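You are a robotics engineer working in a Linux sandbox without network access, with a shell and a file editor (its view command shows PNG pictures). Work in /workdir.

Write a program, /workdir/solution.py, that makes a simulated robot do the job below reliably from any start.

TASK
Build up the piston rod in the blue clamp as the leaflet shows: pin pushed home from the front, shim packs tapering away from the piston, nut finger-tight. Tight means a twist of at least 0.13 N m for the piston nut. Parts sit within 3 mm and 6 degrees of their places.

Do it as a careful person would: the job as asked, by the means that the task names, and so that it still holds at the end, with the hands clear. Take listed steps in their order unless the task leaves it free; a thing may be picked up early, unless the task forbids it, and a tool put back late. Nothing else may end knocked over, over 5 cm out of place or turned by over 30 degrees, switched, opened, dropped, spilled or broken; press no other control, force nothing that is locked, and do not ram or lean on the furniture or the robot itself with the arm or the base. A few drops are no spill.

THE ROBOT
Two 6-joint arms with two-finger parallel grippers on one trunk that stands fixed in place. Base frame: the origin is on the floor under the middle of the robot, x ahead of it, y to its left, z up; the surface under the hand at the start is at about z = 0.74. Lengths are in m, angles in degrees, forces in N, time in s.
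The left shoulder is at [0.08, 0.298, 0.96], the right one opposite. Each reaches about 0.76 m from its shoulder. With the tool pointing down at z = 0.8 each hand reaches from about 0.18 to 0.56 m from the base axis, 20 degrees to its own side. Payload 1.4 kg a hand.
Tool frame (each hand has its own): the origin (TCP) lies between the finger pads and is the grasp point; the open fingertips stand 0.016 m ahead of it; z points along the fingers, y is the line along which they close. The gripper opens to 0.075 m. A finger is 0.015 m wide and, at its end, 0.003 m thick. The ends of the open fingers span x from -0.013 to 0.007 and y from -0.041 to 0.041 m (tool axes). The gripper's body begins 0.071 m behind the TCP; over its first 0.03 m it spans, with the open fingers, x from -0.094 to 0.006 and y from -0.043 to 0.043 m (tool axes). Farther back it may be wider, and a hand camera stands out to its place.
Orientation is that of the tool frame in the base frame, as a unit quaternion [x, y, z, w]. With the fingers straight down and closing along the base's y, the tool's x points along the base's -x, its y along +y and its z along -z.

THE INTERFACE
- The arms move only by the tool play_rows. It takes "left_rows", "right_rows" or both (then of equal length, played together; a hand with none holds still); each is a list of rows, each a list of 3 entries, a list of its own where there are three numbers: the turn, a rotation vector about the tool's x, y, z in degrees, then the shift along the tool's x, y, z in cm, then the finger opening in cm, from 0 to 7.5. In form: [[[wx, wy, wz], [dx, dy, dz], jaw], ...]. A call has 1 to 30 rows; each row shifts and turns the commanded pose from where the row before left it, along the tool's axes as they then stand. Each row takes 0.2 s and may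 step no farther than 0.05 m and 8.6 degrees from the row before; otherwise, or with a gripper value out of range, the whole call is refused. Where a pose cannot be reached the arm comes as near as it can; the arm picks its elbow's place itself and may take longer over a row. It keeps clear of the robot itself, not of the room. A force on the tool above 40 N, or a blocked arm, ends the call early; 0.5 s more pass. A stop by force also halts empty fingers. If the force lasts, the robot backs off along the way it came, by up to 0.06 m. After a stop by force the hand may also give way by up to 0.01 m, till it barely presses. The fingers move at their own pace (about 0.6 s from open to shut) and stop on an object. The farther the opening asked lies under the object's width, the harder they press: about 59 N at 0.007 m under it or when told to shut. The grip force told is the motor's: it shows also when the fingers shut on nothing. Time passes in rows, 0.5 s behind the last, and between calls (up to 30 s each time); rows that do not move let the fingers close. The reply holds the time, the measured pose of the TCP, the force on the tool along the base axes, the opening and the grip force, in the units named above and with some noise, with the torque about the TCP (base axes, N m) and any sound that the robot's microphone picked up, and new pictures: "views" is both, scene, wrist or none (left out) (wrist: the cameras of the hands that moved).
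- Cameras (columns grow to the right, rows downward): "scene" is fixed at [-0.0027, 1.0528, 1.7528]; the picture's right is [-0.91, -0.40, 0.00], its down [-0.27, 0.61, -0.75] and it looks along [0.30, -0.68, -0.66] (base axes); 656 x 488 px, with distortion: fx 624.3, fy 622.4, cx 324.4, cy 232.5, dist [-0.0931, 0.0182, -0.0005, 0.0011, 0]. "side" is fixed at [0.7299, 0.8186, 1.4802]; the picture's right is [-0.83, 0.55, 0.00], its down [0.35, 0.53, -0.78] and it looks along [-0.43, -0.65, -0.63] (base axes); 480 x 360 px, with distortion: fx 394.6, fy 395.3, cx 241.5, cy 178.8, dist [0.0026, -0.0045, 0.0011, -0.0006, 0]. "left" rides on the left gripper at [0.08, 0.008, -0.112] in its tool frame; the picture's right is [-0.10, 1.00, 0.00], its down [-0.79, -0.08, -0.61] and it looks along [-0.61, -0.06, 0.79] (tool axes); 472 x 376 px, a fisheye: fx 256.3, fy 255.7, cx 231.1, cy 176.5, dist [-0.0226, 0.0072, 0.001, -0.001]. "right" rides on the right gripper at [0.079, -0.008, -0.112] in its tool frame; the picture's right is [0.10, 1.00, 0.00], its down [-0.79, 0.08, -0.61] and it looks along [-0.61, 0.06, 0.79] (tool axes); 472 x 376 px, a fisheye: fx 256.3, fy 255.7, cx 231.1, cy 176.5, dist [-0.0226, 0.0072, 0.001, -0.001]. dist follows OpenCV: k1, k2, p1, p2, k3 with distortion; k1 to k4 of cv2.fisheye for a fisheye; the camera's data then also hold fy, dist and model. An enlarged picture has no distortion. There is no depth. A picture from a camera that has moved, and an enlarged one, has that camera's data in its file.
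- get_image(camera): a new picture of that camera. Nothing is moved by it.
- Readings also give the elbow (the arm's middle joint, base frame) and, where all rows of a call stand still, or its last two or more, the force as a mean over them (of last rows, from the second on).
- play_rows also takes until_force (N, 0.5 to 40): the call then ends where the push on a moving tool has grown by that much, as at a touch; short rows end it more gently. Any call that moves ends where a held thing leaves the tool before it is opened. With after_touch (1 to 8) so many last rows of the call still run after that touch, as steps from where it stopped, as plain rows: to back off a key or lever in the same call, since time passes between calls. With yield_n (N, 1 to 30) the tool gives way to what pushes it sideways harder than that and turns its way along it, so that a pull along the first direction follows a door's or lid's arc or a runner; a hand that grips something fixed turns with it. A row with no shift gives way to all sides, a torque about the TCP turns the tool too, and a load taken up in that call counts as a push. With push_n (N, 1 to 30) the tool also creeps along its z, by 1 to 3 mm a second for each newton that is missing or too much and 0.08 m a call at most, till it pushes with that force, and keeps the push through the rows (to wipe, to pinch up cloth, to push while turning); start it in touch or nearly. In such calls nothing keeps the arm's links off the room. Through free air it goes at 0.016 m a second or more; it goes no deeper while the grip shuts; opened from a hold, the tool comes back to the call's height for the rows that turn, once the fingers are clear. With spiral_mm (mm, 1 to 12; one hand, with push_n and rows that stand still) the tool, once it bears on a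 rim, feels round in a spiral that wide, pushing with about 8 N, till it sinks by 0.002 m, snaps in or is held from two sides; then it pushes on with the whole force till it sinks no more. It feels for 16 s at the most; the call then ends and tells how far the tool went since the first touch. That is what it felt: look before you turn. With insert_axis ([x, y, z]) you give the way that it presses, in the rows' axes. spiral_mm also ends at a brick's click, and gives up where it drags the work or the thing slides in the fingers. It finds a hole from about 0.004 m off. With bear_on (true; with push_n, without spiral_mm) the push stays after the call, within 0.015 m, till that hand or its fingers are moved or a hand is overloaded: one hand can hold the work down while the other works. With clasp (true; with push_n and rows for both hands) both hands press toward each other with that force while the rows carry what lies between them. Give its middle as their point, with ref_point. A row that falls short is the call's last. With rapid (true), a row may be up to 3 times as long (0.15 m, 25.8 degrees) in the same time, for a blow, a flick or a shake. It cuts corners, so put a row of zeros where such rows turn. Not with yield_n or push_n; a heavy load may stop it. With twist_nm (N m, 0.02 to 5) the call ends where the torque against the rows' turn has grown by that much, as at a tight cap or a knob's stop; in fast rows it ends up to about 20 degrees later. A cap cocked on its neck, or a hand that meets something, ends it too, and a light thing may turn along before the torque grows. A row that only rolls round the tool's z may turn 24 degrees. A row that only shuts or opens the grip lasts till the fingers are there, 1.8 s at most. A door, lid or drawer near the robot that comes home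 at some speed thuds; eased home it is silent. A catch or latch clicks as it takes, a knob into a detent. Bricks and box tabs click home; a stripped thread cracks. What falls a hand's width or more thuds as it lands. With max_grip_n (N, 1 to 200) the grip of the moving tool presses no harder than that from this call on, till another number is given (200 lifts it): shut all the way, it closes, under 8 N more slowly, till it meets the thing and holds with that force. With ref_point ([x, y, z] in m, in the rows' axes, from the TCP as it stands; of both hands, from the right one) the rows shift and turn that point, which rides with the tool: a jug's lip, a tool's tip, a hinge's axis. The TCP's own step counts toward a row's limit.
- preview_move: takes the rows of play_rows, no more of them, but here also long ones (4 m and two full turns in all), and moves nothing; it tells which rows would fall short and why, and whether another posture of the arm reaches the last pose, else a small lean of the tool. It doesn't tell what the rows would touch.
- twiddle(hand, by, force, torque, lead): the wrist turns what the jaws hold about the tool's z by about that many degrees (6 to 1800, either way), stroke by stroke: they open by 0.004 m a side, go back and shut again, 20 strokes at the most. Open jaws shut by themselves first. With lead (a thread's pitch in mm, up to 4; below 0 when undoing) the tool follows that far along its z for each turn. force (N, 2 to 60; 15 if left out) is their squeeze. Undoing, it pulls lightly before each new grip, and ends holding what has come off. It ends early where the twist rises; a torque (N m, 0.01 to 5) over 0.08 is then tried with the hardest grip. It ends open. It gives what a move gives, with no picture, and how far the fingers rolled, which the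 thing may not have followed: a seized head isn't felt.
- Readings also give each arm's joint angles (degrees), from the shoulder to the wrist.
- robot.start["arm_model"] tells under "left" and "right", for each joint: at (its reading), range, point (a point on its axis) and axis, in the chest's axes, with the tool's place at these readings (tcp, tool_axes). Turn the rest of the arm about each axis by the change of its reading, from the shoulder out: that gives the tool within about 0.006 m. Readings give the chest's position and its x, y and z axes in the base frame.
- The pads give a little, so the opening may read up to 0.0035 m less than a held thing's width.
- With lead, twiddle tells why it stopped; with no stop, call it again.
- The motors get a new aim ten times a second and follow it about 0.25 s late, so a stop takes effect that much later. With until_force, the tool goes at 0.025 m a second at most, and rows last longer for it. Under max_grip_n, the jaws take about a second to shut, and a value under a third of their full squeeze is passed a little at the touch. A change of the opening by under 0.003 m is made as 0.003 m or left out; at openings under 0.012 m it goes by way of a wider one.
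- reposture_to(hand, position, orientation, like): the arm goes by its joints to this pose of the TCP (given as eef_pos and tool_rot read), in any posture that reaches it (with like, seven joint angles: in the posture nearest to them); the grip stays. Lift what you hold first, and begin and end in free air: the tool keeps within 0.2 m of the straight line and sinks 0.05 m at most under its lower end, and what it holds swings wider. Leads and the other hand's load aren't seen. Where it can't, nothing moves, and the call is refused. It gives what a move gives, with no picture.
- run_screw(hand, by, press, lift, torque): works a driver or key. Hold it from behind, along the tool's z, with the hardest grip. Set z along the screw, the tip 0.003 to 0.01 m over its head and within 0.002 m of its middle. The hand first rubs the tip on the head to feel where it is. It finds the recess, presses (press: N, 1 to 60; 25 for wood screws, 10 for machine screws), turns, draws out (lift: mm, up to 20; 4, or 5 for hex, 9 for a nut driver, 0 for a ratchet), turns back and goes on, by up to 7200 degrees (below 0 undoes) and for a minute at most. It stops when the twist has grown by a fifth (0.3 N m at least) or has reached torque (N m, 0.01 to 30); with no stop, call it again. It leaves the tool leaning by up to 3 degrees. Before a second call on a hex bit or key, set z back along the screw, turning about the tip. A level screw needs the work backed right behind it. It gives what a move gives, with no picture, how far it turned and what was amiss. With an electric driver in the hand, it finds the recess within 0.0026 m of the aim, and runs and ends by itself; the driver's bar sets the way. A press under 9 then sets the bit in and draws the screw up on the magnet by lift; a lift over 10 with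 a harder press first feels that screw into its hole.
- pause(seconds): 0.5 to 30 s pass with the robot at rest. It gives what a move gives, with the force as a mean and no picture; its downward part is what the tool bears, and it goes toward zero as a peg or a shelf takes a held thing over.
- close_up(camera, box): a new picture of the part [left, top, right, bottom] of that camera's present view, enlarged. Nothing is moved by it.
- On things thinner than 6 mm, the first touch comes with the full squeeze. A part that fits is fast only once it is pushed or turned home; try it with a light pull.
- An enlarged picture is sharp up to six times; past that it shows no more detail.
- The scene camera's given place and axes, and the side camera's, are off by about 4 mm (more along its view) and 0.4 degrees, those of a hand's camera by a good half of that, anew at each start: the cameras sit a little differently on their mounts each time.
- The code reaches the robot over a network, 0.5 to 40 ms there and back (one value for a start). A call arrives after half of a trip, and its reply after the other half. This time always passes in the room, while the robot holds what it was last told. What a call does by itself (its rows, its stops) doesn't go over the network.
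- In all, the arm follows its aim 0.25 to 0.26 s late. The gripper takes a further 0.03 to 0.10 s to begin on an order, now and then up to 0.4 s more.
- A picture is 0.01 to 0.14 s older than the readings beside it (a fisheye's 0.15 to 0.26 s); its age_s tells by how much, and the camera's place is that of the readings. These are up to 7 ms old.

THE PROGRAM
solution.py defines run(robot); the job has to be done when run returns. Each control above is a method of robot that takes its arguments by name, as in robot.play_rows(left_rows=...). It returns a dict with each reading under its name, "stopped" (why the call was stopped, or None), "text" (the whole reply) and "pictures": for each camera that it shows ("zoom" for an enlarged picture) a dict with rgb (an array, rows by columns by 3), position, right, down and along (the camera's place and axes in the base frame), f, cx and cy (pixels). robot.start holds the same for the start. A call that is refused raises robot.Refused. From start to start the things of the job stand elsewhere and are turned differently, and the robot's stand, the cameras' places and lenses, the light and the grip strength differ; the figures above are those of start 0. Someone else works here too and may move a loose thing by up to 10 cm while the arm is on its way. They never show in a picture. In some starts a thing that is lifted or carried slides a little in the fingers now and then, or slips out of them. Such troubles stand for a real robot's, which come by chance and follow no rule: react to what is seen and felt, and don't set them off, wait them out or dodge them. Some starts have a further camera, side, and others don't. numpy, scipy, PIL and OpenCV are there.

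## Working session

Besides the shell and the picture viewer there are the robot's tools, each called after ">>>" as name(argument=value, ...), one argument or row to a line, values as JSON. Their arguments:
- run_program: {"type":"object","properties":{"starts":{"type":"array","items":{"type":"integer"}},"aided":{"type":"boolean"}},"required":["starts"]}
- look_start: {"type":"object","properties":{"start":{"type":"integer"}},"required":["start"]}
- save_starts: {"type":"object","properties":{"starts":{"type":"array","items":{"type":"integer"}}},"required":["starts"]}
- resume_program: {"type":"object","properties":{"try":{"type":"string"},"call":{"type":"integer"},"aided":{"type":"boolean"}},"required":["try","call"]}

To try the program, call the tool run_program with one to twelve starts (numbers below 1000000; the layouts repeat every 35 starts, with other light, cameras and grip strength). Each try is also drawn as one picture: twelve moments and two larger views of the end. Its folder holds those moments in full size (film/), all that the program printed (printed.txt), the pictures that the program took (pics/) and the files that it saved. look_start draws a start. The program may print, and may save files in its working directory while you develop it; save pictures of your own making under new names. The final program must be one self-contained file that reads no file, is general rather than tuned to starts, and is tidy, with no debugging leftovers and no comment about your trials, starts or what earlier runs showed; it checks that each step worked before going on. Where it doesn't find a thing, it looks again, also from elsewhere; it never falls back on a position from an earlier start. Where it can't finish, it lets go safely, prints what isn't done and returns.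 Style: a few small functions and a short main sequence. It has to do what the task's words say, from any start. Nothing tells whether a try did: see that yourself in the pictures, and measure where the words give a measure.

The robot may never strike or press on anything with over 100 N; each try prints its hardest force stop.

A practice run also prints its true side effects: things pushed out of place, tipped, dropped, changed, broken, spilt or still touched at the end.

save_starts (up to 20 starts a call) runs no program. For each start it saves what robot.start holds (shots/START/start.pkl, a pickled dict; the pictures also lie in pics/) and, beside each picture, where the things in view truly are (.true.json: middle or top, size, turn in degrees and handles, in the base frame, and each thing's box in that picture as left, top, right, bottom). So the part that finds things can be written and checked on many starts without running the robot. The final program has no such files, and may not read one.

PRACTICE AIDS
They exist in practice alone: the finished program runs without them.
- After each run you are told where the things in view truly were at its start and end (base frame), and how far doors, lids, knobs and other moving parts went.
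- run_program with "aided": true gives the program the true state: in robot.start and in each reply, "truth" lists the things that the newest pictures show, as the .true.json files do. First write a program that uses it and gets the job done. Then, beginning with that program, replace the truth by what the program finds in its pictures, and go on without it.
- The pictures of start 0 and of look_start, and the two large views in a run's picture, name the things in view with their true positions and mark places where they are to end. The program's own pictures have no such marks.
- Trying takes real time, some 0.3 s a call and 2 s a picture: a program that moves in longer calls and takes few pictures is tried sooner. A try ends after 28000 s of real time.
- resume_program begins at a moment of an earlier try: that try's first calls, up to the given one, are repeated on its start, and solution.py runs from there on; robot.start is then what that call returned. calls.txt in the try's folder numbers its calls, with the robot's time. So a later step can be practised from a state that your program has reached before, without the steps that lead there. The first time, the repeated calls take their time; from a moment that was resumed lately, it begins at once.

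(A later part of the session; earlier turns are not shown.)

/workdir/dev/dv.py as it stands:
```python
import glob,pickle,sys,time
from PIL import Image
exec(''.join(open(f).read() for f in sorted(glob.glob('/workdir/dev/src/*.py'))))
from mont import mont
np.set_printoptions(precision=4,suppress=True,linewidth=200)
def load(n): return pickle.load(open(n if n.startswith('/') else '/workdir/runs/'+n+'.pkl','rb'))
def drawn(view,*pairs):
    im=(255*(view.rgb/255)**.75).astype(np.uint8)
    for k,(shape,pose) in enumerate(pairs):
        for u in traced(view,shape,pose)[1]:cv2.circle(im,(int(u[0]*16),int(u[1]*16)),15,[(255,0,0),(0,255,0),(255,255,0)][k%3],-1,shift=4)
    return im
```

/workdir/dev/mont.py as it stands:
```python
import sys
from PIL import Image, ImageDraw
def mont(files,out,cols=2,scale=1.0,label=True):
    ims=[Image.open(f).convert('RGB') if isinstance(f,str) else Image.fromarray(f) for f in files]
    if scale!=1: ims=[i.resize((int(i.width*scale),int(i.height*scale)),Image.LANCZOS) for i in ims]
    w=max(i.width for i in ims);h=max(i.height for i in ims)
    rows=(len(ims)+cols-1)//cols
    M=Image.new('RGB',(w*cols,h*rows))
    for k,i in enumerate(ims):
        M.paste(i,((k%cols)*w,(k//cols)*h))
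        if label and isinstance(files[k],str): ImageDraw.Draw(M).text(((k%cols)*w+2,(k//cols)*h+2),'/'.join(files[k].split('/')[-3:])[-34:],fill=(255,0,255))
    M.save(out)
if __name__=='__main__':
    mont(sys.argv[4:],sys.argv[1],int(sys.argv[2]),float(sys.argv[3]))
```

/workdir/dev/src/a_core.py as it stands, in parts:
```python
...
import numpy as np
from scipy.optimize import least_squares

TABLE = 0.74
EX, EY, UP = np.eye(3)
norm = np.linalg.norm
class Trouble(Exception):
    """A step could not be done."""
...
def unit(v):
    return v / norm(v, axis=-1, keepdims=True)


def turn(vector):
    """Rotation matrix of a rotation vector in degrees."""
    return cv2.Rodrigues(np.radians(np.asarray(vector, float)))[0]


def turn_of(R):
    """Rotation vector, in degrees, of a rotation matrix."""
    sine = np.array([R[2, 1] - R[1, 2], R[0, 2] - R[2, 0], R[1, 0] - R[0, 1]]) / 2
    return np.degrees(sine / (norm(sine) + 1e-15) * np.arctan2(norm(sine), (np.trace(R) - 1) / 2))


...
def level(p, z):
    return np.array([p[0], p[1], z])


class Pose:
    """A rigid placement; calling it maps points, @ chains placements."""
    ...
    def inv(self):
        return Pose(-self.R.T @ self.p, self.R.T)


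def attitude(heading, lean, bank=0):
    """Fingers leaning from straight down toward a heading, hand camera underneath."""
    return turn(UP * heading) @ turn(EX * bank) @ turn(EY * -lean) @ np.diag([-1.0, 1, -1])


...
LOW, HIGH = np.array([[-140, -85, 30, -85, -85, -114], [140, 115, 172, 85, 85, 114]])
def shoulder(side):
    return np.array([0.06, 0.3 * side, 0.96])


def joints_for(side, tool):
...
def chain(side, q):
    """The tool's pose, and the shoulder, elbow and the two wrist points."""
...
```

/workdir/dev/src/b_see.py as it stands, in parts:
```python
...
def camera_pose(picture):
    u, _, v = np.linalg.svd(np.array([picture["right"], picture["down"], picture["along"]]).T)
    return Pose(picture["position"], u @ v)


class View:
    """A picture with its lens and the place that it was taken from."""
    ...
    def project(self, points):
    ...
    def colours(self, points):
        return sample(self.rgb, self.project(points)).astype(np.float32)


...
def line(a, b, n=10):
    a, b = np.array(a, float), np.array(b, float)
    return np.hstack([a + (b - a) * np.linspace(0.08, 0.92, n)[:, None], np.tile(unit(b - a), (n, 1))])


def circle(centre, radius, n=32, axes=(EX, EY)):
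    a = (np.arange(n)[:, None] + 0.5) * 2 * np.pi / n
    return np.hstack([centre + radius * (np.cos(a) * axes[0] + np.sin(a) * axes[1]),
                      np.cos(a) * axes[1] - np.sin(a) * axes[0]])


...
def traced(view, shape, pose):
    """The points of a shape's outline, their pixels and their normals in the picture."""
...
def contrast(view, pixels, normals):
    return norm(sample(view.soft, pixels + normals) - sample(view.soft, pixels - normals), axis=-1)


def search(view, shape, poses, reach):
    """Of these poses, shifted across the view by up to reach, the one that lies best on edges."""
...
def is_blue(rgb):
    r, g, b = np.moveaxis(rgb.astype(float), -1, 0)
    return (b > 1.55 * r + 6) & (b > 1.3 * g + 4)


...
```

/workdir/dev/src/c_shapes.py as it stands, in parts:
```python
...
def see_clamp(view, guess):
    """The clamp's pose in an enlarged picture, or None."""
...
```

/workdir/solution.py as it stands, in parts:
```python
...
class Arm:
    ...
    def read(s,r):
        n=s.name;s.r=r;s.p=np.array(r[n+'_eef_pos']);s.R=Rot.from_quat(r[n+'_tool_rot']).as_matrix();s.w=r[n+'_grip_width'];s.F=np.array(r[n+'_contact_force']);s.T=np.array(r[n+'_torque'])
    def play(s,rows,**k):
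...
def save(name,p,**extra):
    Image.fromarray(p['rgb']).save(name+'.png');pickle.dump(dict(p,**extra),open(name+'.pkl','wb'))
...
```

View /workdir/tmp/m.jpg

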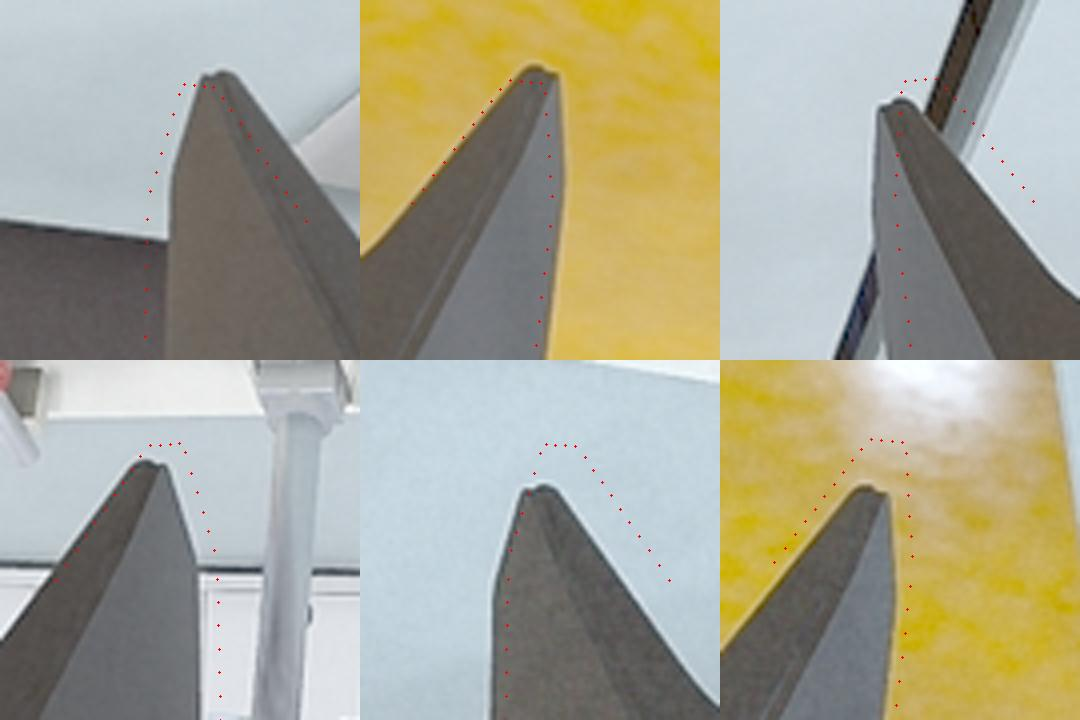

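```bash
cd /workdir/dev; cat > t_tips.py <<'E'
from dv import *
def fingers_shape(w,a=[-.0045,-.020,.0095,.0035]):
    def shape(eye):
        e=[]
        for s in(1,-1):
            e+=[line([a[0],s*w/2,.016],[a[1],s*w/2,-.001]),line([.007,s*w/2,.016],[a[0],s*w/2,.016],8),line([.007,s*w/2,.016],[.007,s*(w/2+.003),.016],6),line([.007,s*(w/2+a[3]),.016],[.007,s*(w/2+a[2]),-.005])]
        return np.vstack(e)
    return shape
V=[]
for s in(0,1,10,16):
  for n in('left','right'):
    p=load(f'007_start{s}/{n}_tips');v=View(p);T=Pose(p['tp'],p['tR'])
    if not(n=='left' and s==0):V.append((v,T,p['w']))
def run(a,show=False):
    tot=0;ims=[];out=[]
    for v,T,w in V:
        sh=fingers_shape(w,a);P=search(v,sh,[T],.006)
        for r in(5,2):P,share=fit(v,sh,P,[.15]*3+[.002]*3,r,prior=T)
        _,px,nn=traced(v,sh,P);tot+=np.tanh(contrast(v,px,nn*.5)/4).mean();e=T.inv@P;out.append(np.r_[e.p*1000,turn_of(e.R),share])
        if show:
          for sg in(1,-1):
            u=v.project(T([.007,sg*w/2,.016])).astype(int)
            im=cv2.resize((255*(v.rgb/255)**.5).astype(np.uint8)[u[1]-20:u[1]+60,u[0]-35:u[0]+35],None,fx=3,fy=3,interpolation=cv2.INTER_CUBIC)
            for b in px:cv2.circle(im,tuple((((b-[u[0]-35,u[1]-20])+.5)*3).astype(int)),1,(255,0,0),-1)
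            ims.append(im)
    if show:print(np.array(out).round(2),np.mean(out,0).round(2));mont(ims[:10],'../tmp/m.jpg',5)
    return tot
a=np.array([-.0045,-.020,.0095,.0035]);b=run(a)
for st in(.001,.0005,.00025):
  for k in list(range(4))*2:
    for d in(st,-st):
        c=a.copy();c[k]+=d;t=run(c)
        if t>b:a,b=c,t;break
print(a,b);run(a,True)
E
python3 t_tips.py
```

```text
[-0.003  -0.0187  0.008   0.0025] 3.6446989
[[ 1.17  1.3   0.01 -0.01  0.01  0.    0.88]
 [ 0.75  0.91 -1.73  0.03  0.01 -0.04  0.75]
 [-0.06 -1.56 -0.87 -0.03  0.01  0.05  0.85]
 [-1.97 -1.92  0.42 -0.    0.01  0.01  0.87]
 [-3.73 -1.14 -1.32  0.03  0.   -0.04  0.9 ]
 [-1.8   1.54 -3.97  0.01  0.   -0.02  0.75]
 [ 0.44 -0.37 -3.09 -0.02  0.01  0.02  0.84]] [-0.74 -0.18 -1.51  0.    0.01 -0.    0.83]
```

View /workdir/tmp/m.jpg

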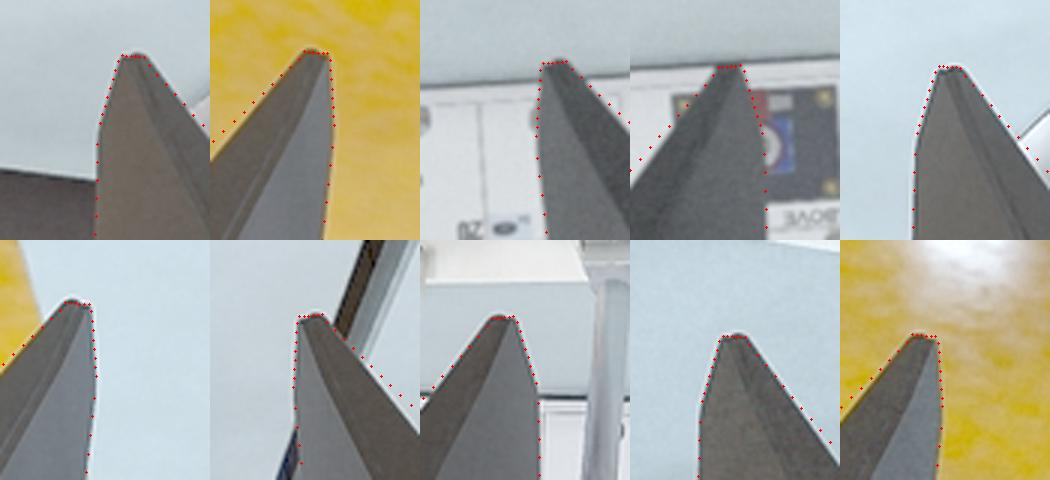

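```bash
cd /workdir/dev; sed -i 's/^from scipy.optimize import least_squares/from scipy.optimize import least_squares\nfrom scipy.spatial.transform import Rotation/' src/a_core.py
cat >> src/c_shapes.py <<'E'
def fingers_shape(width):
    """The outline of both fingertips in the tool's frame."""
    tip = [[-0.0187, 0, -0.001], [-0.003, 0, 0.016], [0.007, 0, 0.016], [0.007, 0.0025, 0.016], [0.007, 0.008, -0.005]]
    ends = [(np.array(tip) + EY * width / 2) * [1, side, 1] for side in (1, -1)]
    outline = np.vstack([line(a, b, 8) for end in ends for a, b in zip(end, end[1:])])
    return lambda eye: outline


E
cat > src/d_arm.py <<'E'
# -------------------------------------------------------------------- arms

OPEN = 0.075
SHAKE = np.array([1.0, -1.5, 1.5, 2.0, 2.0, 2.0])


def lattice(low, high, step=0.011):
    axes = [np.linspace(a, b, int(np.ceil((b - a) / step)) + 1) for a, b in zip(low, high)]
    return np.stack(np.meshgrid(*axes), -1).reshape(-1, 3)


FINGER = np.vstack([lattice([back, 0, z], [0.007, thick, z]) for z, back, thick in [
    (0.016, -0.004, 0.003), (0.006, -0.013, 0.006), (-0.005, -0.023, 0.009), (-0.018, -0.035, 0.012),
    (-0.032, -0.048, 0.016), (-0.045, -0.072, 0.02), (-0.057, -0.094, 0.023), (-0.069, -0.094, 0.023)]])
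BODY = np.vstack([lattice([-0.094, -0.043, -0.09], [0.006, 0.043, -0.071]),
                  lattice([-0.074, -0.03, -0.15], [-0.014, 0.03, -0.1], 0.015),
                  lattice([-0.005, -0.02, -0.133], [0.098, 0.02, -0.112], 0.015)])


class Solid:
    """An upright block with rounded corners that stands on the table."""

    def __init__(self, pose, top, radius=0.0, half=(0, 0)):
        self.pose, self.top, self.radius, self.half = pose, top, radius, np.array(half)

    def distance(self, points):
        aside = norm(np.maximum(abs(self.pose.inv(points)[:, :2]) - self.half, 0), axis=1) - self.radius
        return np.maximum(aside, points[:, 2] - self.top)


def clearance(side, q, jaw, solids, load=np.zeros((0, 3))):
    """How near the arm, with the points of its load, comes to the table or to a solid."""
    tool, links = chain(side, q)
    finger = FINGER + EY * jaw / 2
    hand = tool(np.vstack([finger, finger * [1, -1, 1], BODY, load]))
    limbs = np.vstack([np.linspace(links[1], links[2], 12), np.linspace(links[2], links[3], 4)])
    points, girth = np.vstack([hand, limbs]), np.r_[np.zeros(len(hand)), [0.04] * 11, [0.058] * 5]
    return min([(points[:, 2] - TABLE - girth).min()] + [(solid.distance(points) - girth).min() for solid in solids])


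def reachable(q, spare=0):
    return bool((q > LOW + spare).all() and (q < HIGH - spare).all())


def between(a, b, step):
    return list(np.linspace(a, b, int(np.ceil(abs(b - a).max() / step)) + 1)[1:])


class Arm:
    """One arm. Poses are true ones: the readings, corrected by the joint offsets found in calibration."""

    def __init__(self, robot, name, side):
        self.robot, self.name, self.side, self.jaw = robot, name, side, OPEN
        self.offsets, self.trim, self.load = np.zeros(6), np.zeros(6), np.zeros((0, 3))
        self.note(robot.start)
        self.aim = self.read
        self.lens = robot.start["pictures"].get(name) or robot.get_image(camera=name)["pictures"][name]
        self.mount = self.read.inv @ camera_pose(self.lens)

    def note(self, reply):
        self.width, self.force = reply[self.name + "_grip_width"], np.array(reply[self.name + "_contact_force"])
        self.read = Pose(reply[self.name + "_eef_pos"], Rotation.from_quat(reply[self.name + "_tool_rot"]).as_matrix())
        return reply

    @property
    def joints(self):
        return joints_for(self.side, self.read) + self.offsets

    @property
    def tool(self):
        return chain(self.side, self.joints)[0]

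    def play(self, poses, **options):
        """Commands these poses, one a row. Tells why it was stopped, if it was."""
        for first in range(0, len(poses), 30):
            batch = poses[first:first + 30]
            steps = [a.inv @ b for a, b in zip([self.aim] + batch, batch)]
            rows = [[turn_of(step.R).tolist(), (step.p * 100).tolist(), self.jaw * 100] for step in steps]
            stopped = self.note(self.robot.play_rows(**{self.name + "_rows": rows}, **options))["stopped"]
            self.aim = self.read if stopped or norm(batch[-1].p - self.read.p) > 0.04 else batch[-1]
            if stopped:
                return stopped

    def follow(self, path, pace=0.04, **options):
        """Goes through a list of postures, by no more than pace (m) a row."""
        poses, last = [], joints_for(self.side, self.aim)
        for q in np.clip(np.array(path) - self.offsets + self.trim, LOW, HIGH):
            fine = [chain(self.side, a)[0] for a in np.linspace(last, q, 9)]
            steps = [a.inv @ b for a, b in zip(fine, fine[1:])]
            count = 8 * max(max(norm(s.p) / pace, norm(turn_of(s.R)) / min(7.5, 400 * pace)) for s in steps)
            poses += [chain(self.side, a)[0] for a in np.linspace(last, q, int(count) + 2)[1:]]
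            last = q
        return self.play(poses, **options)

    def slide(self, goal, pace=0.01, start=None, **options):
        """Goes in a straight line."""
        start = start or self.tool
        spin, way = turn_of(goal.R @ start.R.T), goal.p - start.p
        shares = np.linspace(0, 1, int(max(norm(way) / pace, norm(spin) / 6)) + 2)[1:]
        path = [joints_for(self.side, Pose(start.p + way * s, turn(spin * s) @ start.R)) for s in shares]
        return self.follow(path, 1.3 * pace, **options)

    def settle(self, goal, within=0.0004):
        """Comes to a pose with every joint from the same side each time, so that friction's lag repeats."""
        q = joints_for(self.side, goal)
        for _ in range(5):
            self.follow([q + self.shake(goal), q], 0.008)
            self.trim = np.clip(self.trim + q - self.joints, -3, 3)
            if norm(self.tool.p - goal.p) < within:
                return

    def shake(self, goal):
        rise = joints_for(self.side, goal + UP * 0.012) - joints_for(self.side, goal)
        return np.where([0, 1, 1, 1, 0, 0], np.sign(rise) * np.maximum(abs(rise), 1.0), [0.6, 0, 0, 0, 1.0, 1.5])

    def grip(self, jaw, force=200):
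        self.jaw = jaw
        self.play([self.aim] * 3, max_grip_n=force)

    def lifted(self, q, height, radius):
        """The posture raised to a height and drawn in to a radius, as far as the arm allows."""
        tool = chain(self.side, q)[0]
        out = level(tool.p - shoulder(self.side), 0)
        for r in np.arange(min(radius, norm(out)), 0.15, -0.02):
            raised = joints_for(self.side, tool + unit(out) * (r - norm(out)) + UP * max(0, height - tool.p[2]))
            if reachable(raised):
                return raised
        return q

    def route(self, goal, solids):
        """A short way to a posture that keeps clear of the solids."""
        def room(q):
            return clearance(self.side, q, max(self.jaw, self.width), solids, self.load)

        start = self.joints
        ways = [[start, self.lifted(start, height, radius), self.lifted(goal, height, radius), goal]
                for height in (0, 0.83, 0.88, 0.95, 1.03, 1.08, 1.14) for radius in (1, 0.4, 0.3)]
        ways.sort(key=lambda way: sum(abs(b - a).max() for a, b in zip(way, way[1:])))
        ends = [(q, room(q) - 0.004) for q in (start, goal)]
        for margin in (0.03, 0.015):
            for way in ways:
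                if all(room(q) > min([margin] + [least + 0.001 * abs(q - end).max() for end, least in ends])
                       for a, b in zip(way, way[1:]) for q in between(a, b, 2.0)):
                    return [b for a, b in zip(way, way[1:]) if abs(b - a).max() > 0.01] or [goal]
        raise Trouble("no clear way for the %s arm" % self.name)

    def travel(self, goal, solids):
        if self.follow(self.route(joints_for(self.side, goal), solids), 0.035):
            raise Trouble("the %s arm met something on its way" % self.name)

    def look(self, point, half):
        """An enlarged picture of what lies within half (m) of a point."""
        self.note(self.robot.pause(seconds=0.5))
        camera, size = self.tool @ self.mount, np.array(self.lens["rgb"].shape[1::-1])
        reach = np.clip(self.lens["f"] * half / norm(point - camera.p), 30, 180)
        middle = np.clip(View(self.lens, camera).project(point), reach, size - reach)
        box = [int(v) for v in np.r_[middle - reach, middle + reach]]
        return View(self.robot.close_up(camera=self.name, box=box)["pictures"]["zoom"], camera)


# ------------------------------------------------------------- calibration

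def find_fingertips(arm):
    """Corrects the hand camera's place by where it sees the fingertips."""
    view, shape = arm.look(arm.tool(UP * 0.016), 0.055), fingers_shape(arm.width)
    pose = search(view, shape, [arm.tool], 0.007)
    for reach in (5, 2):
        pose, share = fit(view, shape, pose, [0.05] * 3 + [0.002] * 3, reach, arm.tool)
    if share > 0.65:
        arm.mount = arm.mount + -arm.tool.inv(pose.p)
    return share > 0.65


def viewpoints(arm, target, count):
    """Postures high over everything and unlike one another, from which the target is in plain view."""
    found, ray = [], unit(np.array([-0.25, 0, 0.97]))
    for heading, lean, bank, height in itertools.product(range(-180, 180, 15), (-35, -15, 5, 20, 35), (-15, 0, 15), (1.08, 1.13)):
        R = attitude(heading, lean, bank)
        tool = Pose(target + R @ ray * (height - target[2]) / (R @ ray)[2] - R @ arm.mount.p, R)
        q = joints_for(arm.side, tool)
        if reachable(q, 4) and tool.p[0] > 0.22 and -0.1 < tool.p[1] * arm.side and clearance(arm.side, q, OPEN, []) > 0.245:
            found.append(q)
    chosen = [arm.joints]
    while found and len(chosen) <= count:
        chosen.append(max(found, key=lambda q: min(norm((q - c) * [2, 2, 1.5, 1, 1, 0.6]) for c in chosen)))
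    return sorted(chosen[1:], key=lambda q: q[5])


def calibrate(arms, sightings, clamp):
    """Finds the joint offsets at which all sightings of the clamp agree. Gives the clamp's pose."""
    def placed(x):
        return Pose(level(x[12:] / 1000, TABLE), turn(UP * x[14]))

    def misfit(x):
        errors = [x[:12] / np.tile([1.5, 1.5, 1.5, 5, 5, 5], 2)]
        for arm, q, seen in sightings:
            error = placed(x).inv @ chain(arm.side, q + x[6 * arms.index(arm):][:6])[0] @ arm.mount @ seen
            errors.append(np.r_[1000 * error(UP * 0.03) - UP * 30, 4 * turn_of(error.R)])
        return np.concatenate(errors)

    x = least_squares(misfit, np.r_[np.zeros(12), clamp.p[:2] * 1000, 0], loss="soft_l1").x
    for arm, offsets in zip(arms, x[:12].reshape(2, 6)):
        arm.offsets = offsets
    return placed(x)


E
cat > hooks.py <<'E'
import pickle, time
from PIL import Image
np.set_printoptions(precision=4,suppress=True,linewidth=200)
_L=open('log.txt','a'); _N=[0]; TAG=['']; SAVE=[True]
def log(*a): print(*a,file=_L,flush=True)
class Spy:
    def __init__(s,r): s._r=r; s.start=r.start; s.Refused=r.Refused; s.last=r.start
    def __getattr__(s,n):
        f=getattr(s._r,n)
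        def call(**k):
            r=f(**k);_N[0]+=1
            if 'left_eef_pos' in r:s.last=r
            x=[l for l in r.get('text','').split('\n') if l and not l.startswith(('left_','right_','chest','t:','left joints','right joints','truth'))]
            if n not in('close_up','get_image') and (x or r.get('stopped')): log('  #%d'%_N[0],n,{a:b for a,b in k.items() if 'rows' not in a},'STOP',r.get('stopped'),x)
            return r
        return call
_look=Arm.look
def _look2(self,point,half):
    v=_look(self,point,half);v.name='%03d_%s'%(_N[0],TAG[0])
    if SAVE[0]:pickle.dump(dict(pic=v.lens,cam=(v.pose.p,v.pose.R),tool=(self.tool.p,self.tool.R),w=self.width,point=point,arm=self.name),open(v.name+'.pkl','wb'))
    return v
Arm.look=_look2
_fit=fit
def fit(view,shape,pose,*a,**k):
    P,share=_fit(view,shape,pose,*a,**k)
    if hasattr(view,'name'):
        d=view.__dict__.setdefault('dots',{});d[getattr(shape,'__qualname__','s')]=(traced(view,shape,P)[1],share)
        im=(255*(view.rgb/255)**.8).astype(np.uint8)
        for i,(px,sh) in enumerate(d.values()):
            c=[(255,0,0),(0,255,0),(255,255,0)][i%3]
            for u in px:cv2.circle(im,(int(u[0]*16),int(u[1]*16)),17,c,-1,shift=4)
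            cv2.putText(im,'%.2f'%sh,(5+70*i,460),0,.7,c,2)
        Image.fromarray(im).save(view.name+'.jpg',quality=88)
    return P,share
def show(arm,tag='',goal=None):
    t=arm.tool;r=arm.robot.last
    log('#%d'%_N[0],tag,arm.name,'t',r['t'],'p',t.p,*(['err',((t.p-goal.p)*1000).round(1),'rot',turn_of(t.R@goal.R.T).round(1)] if goal else []),'F',arm.force,'T',r[arm.name+'_torque'],'w',arm.width,r[arm.name+'_grasp_force'])
def true(robot,name,k=0):
    return [t for t in robot.start['truth'] if t['name']==name][k]
E
cat > build.py <<'E'
import sys,glob
s=''.join(open(f).read() for f in sorted(glob.glob('/workdir/dev/src/*.py')))
if len(sys.argv)>1: s+='\n'+open('/workdir/dev/hooks.py').read()+''.join('\n'+open('/workdir/dev/'+a).read() for a in sys.argv[1:])
open('/workdir/solution.py','w').write(s.rstrip('\n')+'\n')
compile(s,'solution.py','exec')
E
cat > x1.py <<'E'
def rough_clamp(robot):
    grid=lattice([.25,-.2,.785],[.7,.25,.785],.003);n=len(np.unique(grid[:,0]));m=0
    for p in robot.start['pictures'].values():
        m=m+cv2.blur(is_blue(View(p).colours(grid.reshape(-1,n,3))).astype(np.float32),(17,19))
    return Pose(level(grid[np.argmax(m)],TABLE))
def park(arm,solids): arm.travel(Pose([.22,.42*arm.side,1.03],attitude(30*arm.side,20)),solids)
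def prepare(robot):
    arms=[Arm(robot,'left',1),Arm(robot,'right',-1)];clamp=rough_clamp(robot);log('rough',clamp.p)
    high=[Solid(Pose([.6,0,0]),.95,0,(.4,1))];sight=[]
    park(arms[1],high)
    for arm in arms:
        ok=False;guess=clamp
        for q in viewpoints(arm,clamp(UP*.03),7):
            arm.travel(chain(arm.side,q)[0],high)
            if not ok: TAG[0]='tips';ok=find_fingertips(arm)
            TAG[0]='clamp';v=arm.look(clamp(UP*.03),.115);P=see_clamp(v,clamp);log(arm.name,q.round(0),P and P.p)
            if P:sight.append((arm,arm.joints,v.pose.inv@P))
        park(arm,high)
    clamp=calibrate(arms,sight,clamp);log('clamp',clamp.p,turn_of(clamp.R),[a.offsets.round(2) for a in arms])
    for arm,q,seen in sight:
        e=clamp.inv@chain(arm.side,q+arm.offsets)[0]@arm.mount@seen;log(arm.name,(e(UP*.03)*1000-UP*30).round(1),turn_of(e.R).round(2))
    return arms,clamp,high
def run(robot):
    robot=Spy(robot);arms,clamp,high=prepare(robot);L=arms[0]
    rng=np.random.default_rng(0)
    for P,h,l in(([.45,.08,1.0],-30,45),([.35,.1,1.0],-35,50),([.58,.03,1.0],-28,48)):
        g=Pose(P,attitude(h,l));L.travel(g,high);show(L,'arrive',g)
        for k in range(8):
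            if k>2:g=g+rng.normal(0,.001,3)*[1,1,0]
            q=joints_for(1,g);L.follow([q+L.shake(g),q],.008);show(L,'cycle',g);log('    ',(L.joints-q).round(2),L.trim.round(2));L.trim=L.trim+(q-L.joints)*(1 if k<1 else .6)
        s=g
        for k in range(4):
            g=s+UP*-.005*(k+1);L.slide(g,.003,start=g+UP*.005);show(L,'down',g)
        L.slide(s,start=g)
E
python3 build.py x1.py
```

```text
(no output)
```

>>> run_program(
  starts=[0,10],
  aided=false,
)

```text
start 0: the program ran to its end; ended at 119 s after 91 calls; force stops 0; side effects: none; picture: runs/008_start0/film.png
truly, at the start (base frame, m): eyed piston rod middle [0.516, 0.453, 0.852], turned -101.0 degrees; clamp pin middle [0.497, 0.355, 0.772], turned -101.0 degrees; bump washer middle [0.486, -0.106, 0.763], turned -54.0 degrees; bump rubber middle [0.287, 0.233, 0.755], turned -47.0 degrees; end cover middle [0.366, 0.159, 0.746], turned 50.0 degrees; seal head middle [0.673, 0.283, 0.751], turned 22.0 degrees; rod seal middle [0.314, 0.071, 0.744], turned -46.0 degrees; seal keeper middle [0.411, -0.249, 0.763], turned -54.0 degrees; top-out spring middle [0.327, 0.471, 0.755], turned 113.0 degrees; spring collar middle [0.311, 0.351, 0.744], turned -98.0 degrees; stop plate middle [0.512, -0.265, 0.764], turned -54.0 degrees; small shim pack middle [0.528, -0.164, 0.763], turned -54.0 degrees; large shim pack middle [0.454, -0.307, 0.763], turned -54.0 degrees; banded piston middle [0.388, 0.3, 0.747], turned 71.0 degrees; large shim pack middle [0.47, -0.206, 0.763], turned -54.0 degrees; medium shim pack middle [0.369, -0.19, 0.763], turned -54.0 degrees
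truly, at the end (base frame, m): eyed piston rod middle [0.516, 0.453, 0.852], turned -101.0 degrees; clamp pin middle [0.497, 0.355, 0.772], turned -101.0 degrees; bump washer middle [0.486, -0.106, 0.763], turned -54.0 degrees; bump rubber middle [0.287, 0.233, 0.755], turned -47.0 degrees; end cover middle [0.366, 0.159, 0.746], turned 50.0 degrees; seal head middle [0.673, 0.283, 0.751], turned 22.0 degrees; rod seal middle [0.314, 0.071, 0.744], turned -46.0 degrees; seal keeper middle [0.411, -0.249, 0.763], turned -54.0 degrees; top-out spring middle [0.327, 0.471, 0.755], turned 113.0 degrees; spring collar middle [0.311, 0.351, 0.744], turned -98.0 degrees; stop plate middle [0.512, -0.265, 0.764], turned -54.0 degrees; small shim pack middle [0.528, -0.164, 0.763], turned -54.0 degrees; large shim pack middle [0.454, -0.307, 0.763], turned -54.0 degrees; banded piston middle [0.388, 0.3, 0.747], turned 71.0 degrees; large shim pack middle [0.47, -0.206, 0.763], turned -54.0 degrees; medium shim pack middle [0.369, -0.19, 0.763], turned -54.0 degrees

start 10: the program ran to its end; ended at 119 s after 91 calls; force stops 0; side effects: none; picture: runs/008_start10/film.png
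truly, at the start (base frame, m): eyed piston rod middle [0.592, 0.362, 0.852], turned -91.0 degrees; clamp pin middle [0.592, 0.262, 0.772], turned -91.0 degrees; bump washer middle [0.608, -0.209, 0.763], turned -103.0 degrees; bump rubber middle [0.405, 0.122, 0.755], turned 20.0 degrees; end cover middle [0.484, 0.156, 0.746], turned -135.0 degrees; seal head middle [0.401, 0.266, 0.751], turned 79.0 degrees; rod seal middle [0.484, 0.036, 0.744], turned 167.0 degrees; seal keeper middle [0.452, -0.248, 0.763], turned -103.0 degrees; top-out spring middle [0.579, 0.161, 0.755], turned -64.0 degrees; spring collar middle [0.432, 0.414, 0.744], turned -173.0 degrees; stop plate middle [0.507, -0.334, 0.764], turned -103.0 degrees; small shim pack middle [0.593, -0.28, 0.763], turned -103.0 degrees; large shim pack middle [0.436, -0.319, 0.763], turned -103.0 degrees; banded piston middle [0.477, 0.255, 0.747], turned -117.0 degrees; large shim pack middle [0.522, -0.264, 0.763], turned -103.0 degrees; medium shim pack middle [0.468, -0.178, 0.763], turned -103.0 degrees
truly, at the end (base frame, m): eyed piston rod middle [0.592, 0.362, 0.852], turned -91.0 degrees; clamp pin middle [0.592, 0.262, 0.772], turned -91.0 degrees; bump washer middle [0.608, -0.209, 0.763], turned -103.0 degrees; bump rubber middle [0.405, 0.122, 0.755], turned 20.0 degrees; end cover middle [0.484, 0.156, 0.746], turned -135.0 degrees; seal head middle [0.401, 0.266, 0.751], turned 79.0 degrees; rod seal middle [0.484, 0.036, 0.744], turned 167.0 degrees; seal keeper middle [0.452, -0.248, 0.763], turned -103.0 degrees; top-out spring middle [0.579, 0.161, 0.755], turned -64.0 degrees; spring collar middle [0.432, 0.414, 0.744], turned -173.0 degrees; stop plate middle [0.507, -0.334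, 0.764], turned -103.0 degrees; small shim pack middle [0.593, -0.28, 0.763], turned -103.0 degrees; large shim pack middle [0.436, -0.319, 0.763], turned -103.0 degrees; banded piston middle [0.477, 0.255, 0.747], turned -117.0 degrees; large shim pack middle [0.522, -0.264, 0.763], turned -103.0 degrees; medium shim pack middle [0.468, -0.178, 0.763], turned -103.0 degrees
```

```bash
cd /workdir; cut -c1-170 runs/008_start0/log.txt | head -75; grep -E "^(clamp|left|right|rough)" runs/008_start10/log.txt | cut -c1-170| tail -16
```

```text
rough [0.472 0.073 0.74 ]
left [ -35.   20.   70.   77.   10. -109.] [0.4813 0.0706 0.7423]
left [ -72.    6.   88.   80.   37. -104.] [0.4755 0.0687 0.7381]
left [-41. -37. 123.  57.  10.  12.] [0.4806 0.0739 0.7443]
left [-35.  -5.  95.  66.   4.  29.] [0.4821 0.0749 0.743 ]
left [-40.  22.  68.  77.   9.  37.] [0.4809 0.0735 0.7424]
left [ 10. -16. 109.  68. -33.  84.] [0.4847 0.0803 0.7431]
left [ -7.  12.  75.  81. -22.  98.] [0.4845 0.0755 0.7424]
right [  7.  22.  68.  80.  37. -99.] [0.4646 0.0688 0.7207]
right [ 13.   0.  96.  61.  31. -75.] None
right [ 37.  14.  74.  68.   7. -54.] [0.4771 0.0531 0.7242]
right [42. 30. 50. 80.  1. -3.] [0.4772 0.0524 0.7292]
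right [ 29. -26. 105.  65.  13.   8.] [0.4734 0.0531 0.7111]
right [ 75.  10.  85.  67. -34.  35.] [0.4973 0.0502 0.7406]
right [ 53. -16. 111.  49. -11.  39.] [0.4868 0.0492 0.721 ]
clamp [0.4848 0.0951 0.74  ] [0.     0.     1.6806] [array([ 1.96, -0.15,  0.19,  0.71,  0.43,  0.4 ]), array([ 1.01,  0.35, -0.66, -2.91,  2.02, -1.96])]
left [-0.4 -2.8  1.2] [-0.35  0.26 -0.23]
left [-0.8 -3.2 -0.3] [-0.48  0.89  0.05]
left [ 0.3  1.1 -0.2] [0.09 0.35 0.1 ]
left [0.4 1.8 0.2] [0.04 0.11 0.15]
left [0.  0.2 2. ] [ 0.    0.24 -0.31]
left [ 0.1  1.5 -1.6] [ 0.72 -0.05  0.21]
left [ 0.2 -0.7 -0.5] [-0.14  0.15 -0.21]
right [ 0.4  1.1 -1.7] [ 0.22 -0.11  0.07]
right [ 0.9 -0.8  0.1] [ 0.24 -0.11  0.04]
right [-1.  -0.5 -0.1] [ 0.01 -0.04  0.14]
right [-1.2  0.3 -0.1] [-0.03  0.06 -0.03]
right [-0.2  0.3  0.6] [0.12 0.24 0.06]
right [ 0.9 -0.4 -0. ] [ 0.04  0.1  -0.2 ]
#50 arrive left t 62.4 p [0.449  0.0802 1.0018] err [-1.   0.2  1.8] rot [-0.1 -0.1 -0. ] F [-0.3  0.8  0.1] T [0.01, 0.01, -0.03] w 0.075 0.1
#51 cycle left t 64.1 p [0.4511 0.0817 1.0017] err [1.1 1.7 1.7] rot [ 0.  -0.2  0.3] F [ 1.9 -1.8 -0.1] T [-0.01, 0.04, 0.01] w 0.075 0.0
     [ 0.21 -0.13 -0.16  0.13  0.13  0.04] [0. 0. 0. 0. 0. 0.]
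#52 cycle left t 65.9 p [0.4485 0.0783 1.0007] err [-1.5 -1.7  0.7] rot [-0.1 -0.1 -0. ] F [-0.7  1.1  0.4] T [0.0, 0.02, -0.04] w 0.075 0.1
     [-0.34 -0.18  0.09 -0.    0.21 -0.24] [-0.21  0.13  0.16 -0.13 -0.13 -0.04]
#53 cycle left t 67.6 p [0.4494 0.0805 1.0005] err [-0.6  0.5  0.5] rot [-0.1 -0.2 -0.3] F [-0.3  0.3  0. ] T [0.0, -0.01, 0.02] w 0.075 0.0
     [ 0.09 -0.34  0.4  -0.3  -0.28  0.26] [-0.    0.23  0.11 -0.13 -0.26  0.11]
#54 cycle left t 69.3 p [0.4518 0.0801 1.    ] err [1.7 0.2 0. ] rot [ 0.4  0.1 -0.1] F [-0.3 -1.   0.8] T [0.03, -0.01, 0.0] w 0.075 0.0
     [ 0.06  0.49 -0.72  0.51  0.09  0.32] [-0.06  0.43 -0.13  0.05 -0.09 -0.05]
#55 cycle left t 71.1 p [0.4512 0.0782 1.    ] err [ 1.  -1.2  0. ] rot [0.  0.1 0.1] F [-2.   1.9 -0.3] T [0.02, -0.03, -0.04] w 0.075 0.2
     [-0.12  0.36 -0.46  0.18  0.18 -0.18] [-0.1   0.14  0.3  -0.26 -0.15 -0.25]
#56 cycle left t 72.8 p [0.452  0.0807 0.9991] err [ 0.5  0.4 -0.9] rot [-0.2 -0.  -0.1] F [ 0.5 -0.5 -0.1] T [0.01, -0.02, 0.02] w 0.075 0.1
     [ 0.16 -0.02  0.29 -0.38 -0.25  0.06] [-0.03 -0.07  0.58 -0.36 -0.25 -0.14]
#57 cycle left t 74.5 p [0.4498 0.0806 0.9992] err [-0.5  1.  -0.8] rot [-0.1 -0.1 -0. ] F [ 0.   0.5 -0.4] T [0.0, 0.03, 0.0] w 0.075 0.1
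     [ 0.11 -0.24  0.5  -0.35 -0.12  0.08] [-0.12 -0.06  0.4  -0.14 -0.1  -0.18]
#58 cycle left t 76.2 p [0.448  0.0795 1.    ] err [0. 0. 0.] rot [ 0.1 -0.2  0.3] F [-0.3 -0.3 -0.1] T [0.03, 0.01, -0.01] w 0.075 0.1
     [-0.17 -0.06  0.11 -0.14  0.52 -0.21] [-0.19  0.08  0.11  0.07 -0.03 -0.22]
#59 down left t 77.2 p [0.4477 0.0789 0.9951] err [-0.3 -0.5  0.1] rot [-0.1  0.1 -0.2] F [0.9 0.5 0.5] T [0.02, 0.01, -0.01] w 0.075 0.0
#60 down left t 78.1 p [0.4475 0.0789 0.9905] err [-0.5 -0.5  0.5] rot [-0.1  0.1 -0.2] F [-0.3  0.8  1.6] T [0.03, 0.01, 0.01] w 0.075 0.2
#61 down left t 79.0 p [0.4474 0.0789 0.9861] err [-0.6 -0.5  1.1] rot [-0.1  0.1 -0.2] F [-0.2  0.8  0.4] T [0.02, -0.03, 0.0] w 0.075 0.0
#62 down left t 80.0 p [0.4472 0.0789 0.9811] err [-0.8 -0.5  1.1] rot [-0.1  0.1 -0.2] F [0.  0.4 0.8] T [0.01, 0.02, 0.01] w 0.075 0.1
#64 arrive left t 82.2 p [0.3501 0.0981 0.9977] err [ 0.1 -1.9 -2.3] rot [0.2 0.6 0. ] F [0.8 0.3 1.8] T [0.01, 0.02, -0.04] w 0.075 0.0
#65 cycle left t 84.0 p [0.3501 0.1    1.0006] err [ 0.1 -0.   0.6] rot [ 0.1  0.1 -0.1] F [-0.3  0.   0.1] T [0.02, 0.03, -0.01] w 0.075 0.1
     [ 0.02  0.11 -0.31  0.34 -0.05  0.1 ] [-0.09  0.12  0.04  0.15 -0.34 -0.1 ]
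#66 cycle left t 85.7 p [0.3493 0.1    0.999 ] err [-0.7  0.  -1. ] rot [-0.3  0.2 -0.2] F [-0.3 -0.9  0.1] T [0.04, -0.01, 0.01] w 0.075 0.0
     [ 0.21 -0.15  0.37 -0.27 -0.56 -0.03] [-0.11  0.01  0.34 -0.19 -0.29 -0.2 ]
#67 cycle left t 87.4 p [0.3498 0.1    0.9995] err [-0.2 -0.  -0.5] rot [-0.   0.   0.1] F [ 0.4 -0.2  0.3] T [0.02, 0.02, 0.03] w 0.075 0.1
     [-0.07 -0.01  0.11 -0.09  0.15 -0.14] [-0.23  0.09  0.12 -0.03  0.04 -0.18]
#68 cycle left t 89.2 p [0.351  0.0996 1.0006] err [1.8 0.2 0.6] rot [ 0.1 -0.2 -0. ] F [ 0.2  0.8 -0.5] T [0.02, -0.01, -0.02] w 0.075 0.1
     [ 0.15  0.26 -0.28 -0.05  0.    0.29] [-0.19  0.1   0.05  0.03 -0.04 -0.1 ]
#69 cycle left t 90.9 p [0.3481 0.1009 1.0008] err [-1.6  0.4  0.8] rot [-0.   0.2  0.2] F [0.5 0.9 1. ] T [0.04, 0.03, 0.02] w 0.075 0.0
     [-0.17 -0.28 -0.07  0.5   0.25 -0.34] [-0.28 -0.05  0.22  0.06 -0.05 -0.28]
#70 cycle left t 92.6 p [0.3504 0.0995 0.9997] err [-0.6 -0.3 -0.3] rot [ 0.2  0.1 -0. ] F [ 0.  -0.2 -0.7] T [0.0, -0.02, 0.0] w 0.075 0.0
     [-0.21  0.05 -0.08  0.2   0.22  0.01] [-0.18  0.12  0.26 -0.24 -0.19 -0.08]
#71 cycle left t 94.4 p [0.3514 0.099  0.9991] err [-0.5 -0.9 -0.9] rot [-0.2 -0.1  0.2] F [0.7 0.4 0.7] T [0.02, 0.03, 0.0] w 0.075 0.1
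     [-0.24 -0.08  0.38 -0.48  0.24 -0.34] [-0.05  0.08  0.31 -0.36 -0.33 -0.08]
#72 cycle left t 96.1 p [0.3505 0.0998 1.    ] err [-0.5  0.3  0. ] rot [ 0.1 -0.1 -0.2] F [0.5 0.4 0.2] T [0.01, 0.01, 0.01] w 0.075 0.0
     [-0.   -0.13  0.08  0.06 -0.06  0.24] [ 0.09  0.13  0.09 -0.08 -0.47  0.12]
#73 down left t 97.0 p [0.3509 0.0997 0.9958] err [-0.1  0.2  0.8] rot [ 0.1  0.1 -0.3] F [-0.3 -0.4  1.8] T [0.03, 0.02, 0.05] w 0.075 0.1
#74 down left t 98.0 p [0.3503 0.099  0.9909] err [-0.7 -0.5  0.9] rot [ 0.1  0.1 -0.3] F [-0.4 -0.2  0.1] T [-0.02, -0.02, -0.02] w 0.075 0.0
#75 down left t 98.9 p [0.3516 0.0986 0.9854] err [ 0.6 -0.8  0.4] rot [-0.1  0.1 -0.2] F [ 0.  -0.1 -0.5] T [0.01, 0.05, 0.02] w 0.075 0.0
#76 down left t 99.8 p [0.3514 0.0989 0.9799] err [ 0.4 -0.5 -0.1] rot [-0.1  0.1 -0.2] F [ 0.  -1.6  1.2] T [0.03, 0.02, -0.01] w 0.075 0.2
#78 arrive left t 103.1 p [0.5818 0.0299 0.9989] err [ 1.8 -0.1 -1.1] rot [-0.4  0.  -0.1] F [-3.5  1.7 -1.9] T [-0.03, 0.0, 0.02] w 0.075 0.1
#79 cycle left t 104.4 p [0.5831 0.0317 0.9931] err [ 3.1  1.7 -6.9] rot [0.2 0.7 0. ] F [-0.1 -0.5  0.1] T [0.04, -0.01, 0.03] w 0.075 0.1
     [ 0.38  1.14 -0.72  0.26 -0.38  0.15] [ 0.09  0.21  0.04 -0.12 -0.43 -0.02]
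#80 cycle left t 105.9 p [0.5787 0.0281 1.0009] err [-1.3 -1.9  0.9] rot [0.3 0.  0.1] F [ 0.7 -1.2  0.5] T [0.0, 0.01, -0.03] w 0.075 0.1
right [ 64.  28.  60.  77. -35.  39.] [0.5779 0.0526 0.7469]
clamp [0.5816 0.0195 0.74  ] [ 0.    0.   -1.32] [array([-0.47, -0.04, -0.35, -1.13, -0.72, -2.79]), array([-1.38,  0.53,  0.04,  2.04, -0.57,  2.27])]
left [ 0.4 -0.5  0.5] [-0.24  0.87  0.28]
left [-0.8 -0.9  0.6] [-0.13  0.41 -0.05]
left [-0.6 -0.1 -0.2] [-0.06  0.62 -0.1 ]
left [ 0.2 -0.3 -0.2] [ 0.08  0.01 -0.1 ]
left [-0.1  0.9  0.1] [ 0.03  0.25 -0.1 ]
left [1.5 1.4 0.3] [-0.15  0.03 -0.04]
left [-0.1  0.5 -2.1] [ 0.46 -0.08 -0.04]
right [-0.   1.7 -1.7] [0.33 0.08 0.16]
right [0.4 1.  0.3] [ 0.58 -0.05  0.25]
right [ 1.1 -1.3  0.2] [-0.02 -0.23 -0.11]
right [-1.3  0.3 -0.8] [ 0.02 -0.04  0.12]
right [-0.4 -0.1  1.6] [0.18 0.03 0.13]
right [ 0.7 -1.9 -0.3] [-0.05  0.17 -0.14]
right [-0.5 -0.6  0.2] [ 0.05  0.11 -0.1 ]
```

```bash
cd /workdir/dev; cat > x2.py <<'E'
def run(robot):
    robot=Spy(robot);L=Arm(robot,'left',1);high=[]
    L.travel(Pose([.3,.2,1.03],attitude(-20,40)),high)
    rng=np.random.default_rng(0)
    for mode in('cart1','cart.6','joint.6','slowcycle','cartslow'):
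        E=[];D=[]
        for P,h,l in(([.45,.08,1.0],-30,45),([.35,.1,1.0],-35,50),([.56,.03,1.0],-28,50),([.48,-.03,1.0],-38,48))*2:
            g=Pose(P,attitude(h,l))+rng.normal(0,.003,3);L.trim*=0;L.follow([joints_for(1,g)]);q=joints_for(1,g);e=[]
            for k in range(7):
                d=g.p-L.tool.p;e.append(norm(d[:2])*1000)
                if mode=='cart1':L.play([L.aim+d])
                if mode=='cart.6':L.play([L.aim+d*.6])
                if mode=='cartslow':L.play([L.aim+d*s*.8 for s in(.25,.5,.75,1,1)])
                if mode=='joint.6':L.trim=L.trim+.6*(q-L.joints);L.follow([q])
                if mode=='slowcycle':
                    if k:L.trim=L.trim+.6*(q-L.joints)
                    L.follow([q+L.shake(g)*.6],.008);L.follow([q],.001)
            E.append(e);a=L.tool.p;L.play([L.aim+UP*-.001*i for i in range(1,5)]);b=L.tool.p;L.note(robot.pause(seconds=2));D.append(np.r_[b-a,norm(L.tool.p-b)]*1000)
        log(mode,'median',np.median(E,0).round(2),'best so far',np.minimum.accumulate(E,1).mean(0).round(2));log(np.round(E,1)[:4]);log('drift',np.round(D,1).tolist())
E
python3 build.py x2.py
```

```text
(no output)
```

>>> run_program(
  starts=[10],
)

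```text
start 10: the program ran to its end; ended at 608 s after 457 calls; force stops 0; side effects: none; picture: runs/009_start10/film.png
truly, at the start (base frame, m): eyed piston rod middle [0.592, 0.362, 0.852], turned -91.0 degrees; clamp pin middle [0.592, 0.262, 0.772], turned -91.0 degrees; bump washer middle [0.608, -0.209, 0.763], turned -103.0 degrees; bump rubber middle [0.405, 0.122, 0.755], turned 20.0 degrees; end cover middle [0.484, 0.156, 0.746], turned -135.0 degrees; seal head middle [0.401, 0.266, 0.751], turned 79.0 degrees; rod seal middle [0.484, 0.036, 0.744], turned 167.0 degrees; seal keeper middle [0.452, -0.248, 0.763], turned -103.0 degrees; top-out spring middle [0.579, 0.161, 0.755], turned -64.0 degrees; spring collar middle [0.432, 0.414, 0.744], turned -173.0 degrees; stop plate middle [0.507, -0.334, 0.764], turned -103.0 degrees; small shim pack middle [0.593, -0.28, 0.763], turned -103.0 degrees; large shim pack middle [0.436, -0.319, 0.763], turned -103.0 degrees; banded piston middle [0.477, 0.255, 0.747], turned -117.0 degrees; large shim pack middle [0.522, -0.264, 0.763], turned -103.0 degrees; medium shim pack middle [0.468, -0.178, 0.763], turned -103.0 degrees
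truly, at the end (base frame, m): eyed piston rod middle [0.592, 0.362, 0.852], turned -91.0 degrees; clamp pin middle [0.592, 0.262, 0.772], turned -91.0 degrees; bump washer middle [0.608, -0.209, 0.763], turned -103.0 degrees; bump rubber middle [0.405, 0.122, 0.755], turned 20.0 degrees; end cover middle [0.484, 0.156, 0.746], turned -135.0 degrees; seal head middle [0.401, 0.266, 0.751], turned 79.0 degrees; rod seal middle [0.484, 0.036, 0.744], turned 167.0 degrees; seal keeper middle [0.452, -0.248, 0.763], turned -103.0 degrees; top-out spring middle [0.579, 0.161, 0.755], turned -64.0 degrees; spring collar middle [0.432, 0.414, 0.744], turned -173.0 degrees; stop plate middle [0.507, -0.334, 0.764], turned -103.0 degrees; small shim pack middle [0.593, -0.28, 0.763], turned -103.0 degrees; large shim pack middle [0.436, -0.319, 0.763], turned -103.0 degrees; banded piston middle [0.477, 0.255, 0.747], turned -117.0 degrees; large shim pack middle [0.522, -0.264, 0.763], turned -103.0 degrees; medium shim pack middle [0.468, -0.178, 0.763], turned -103.0 degrees
```

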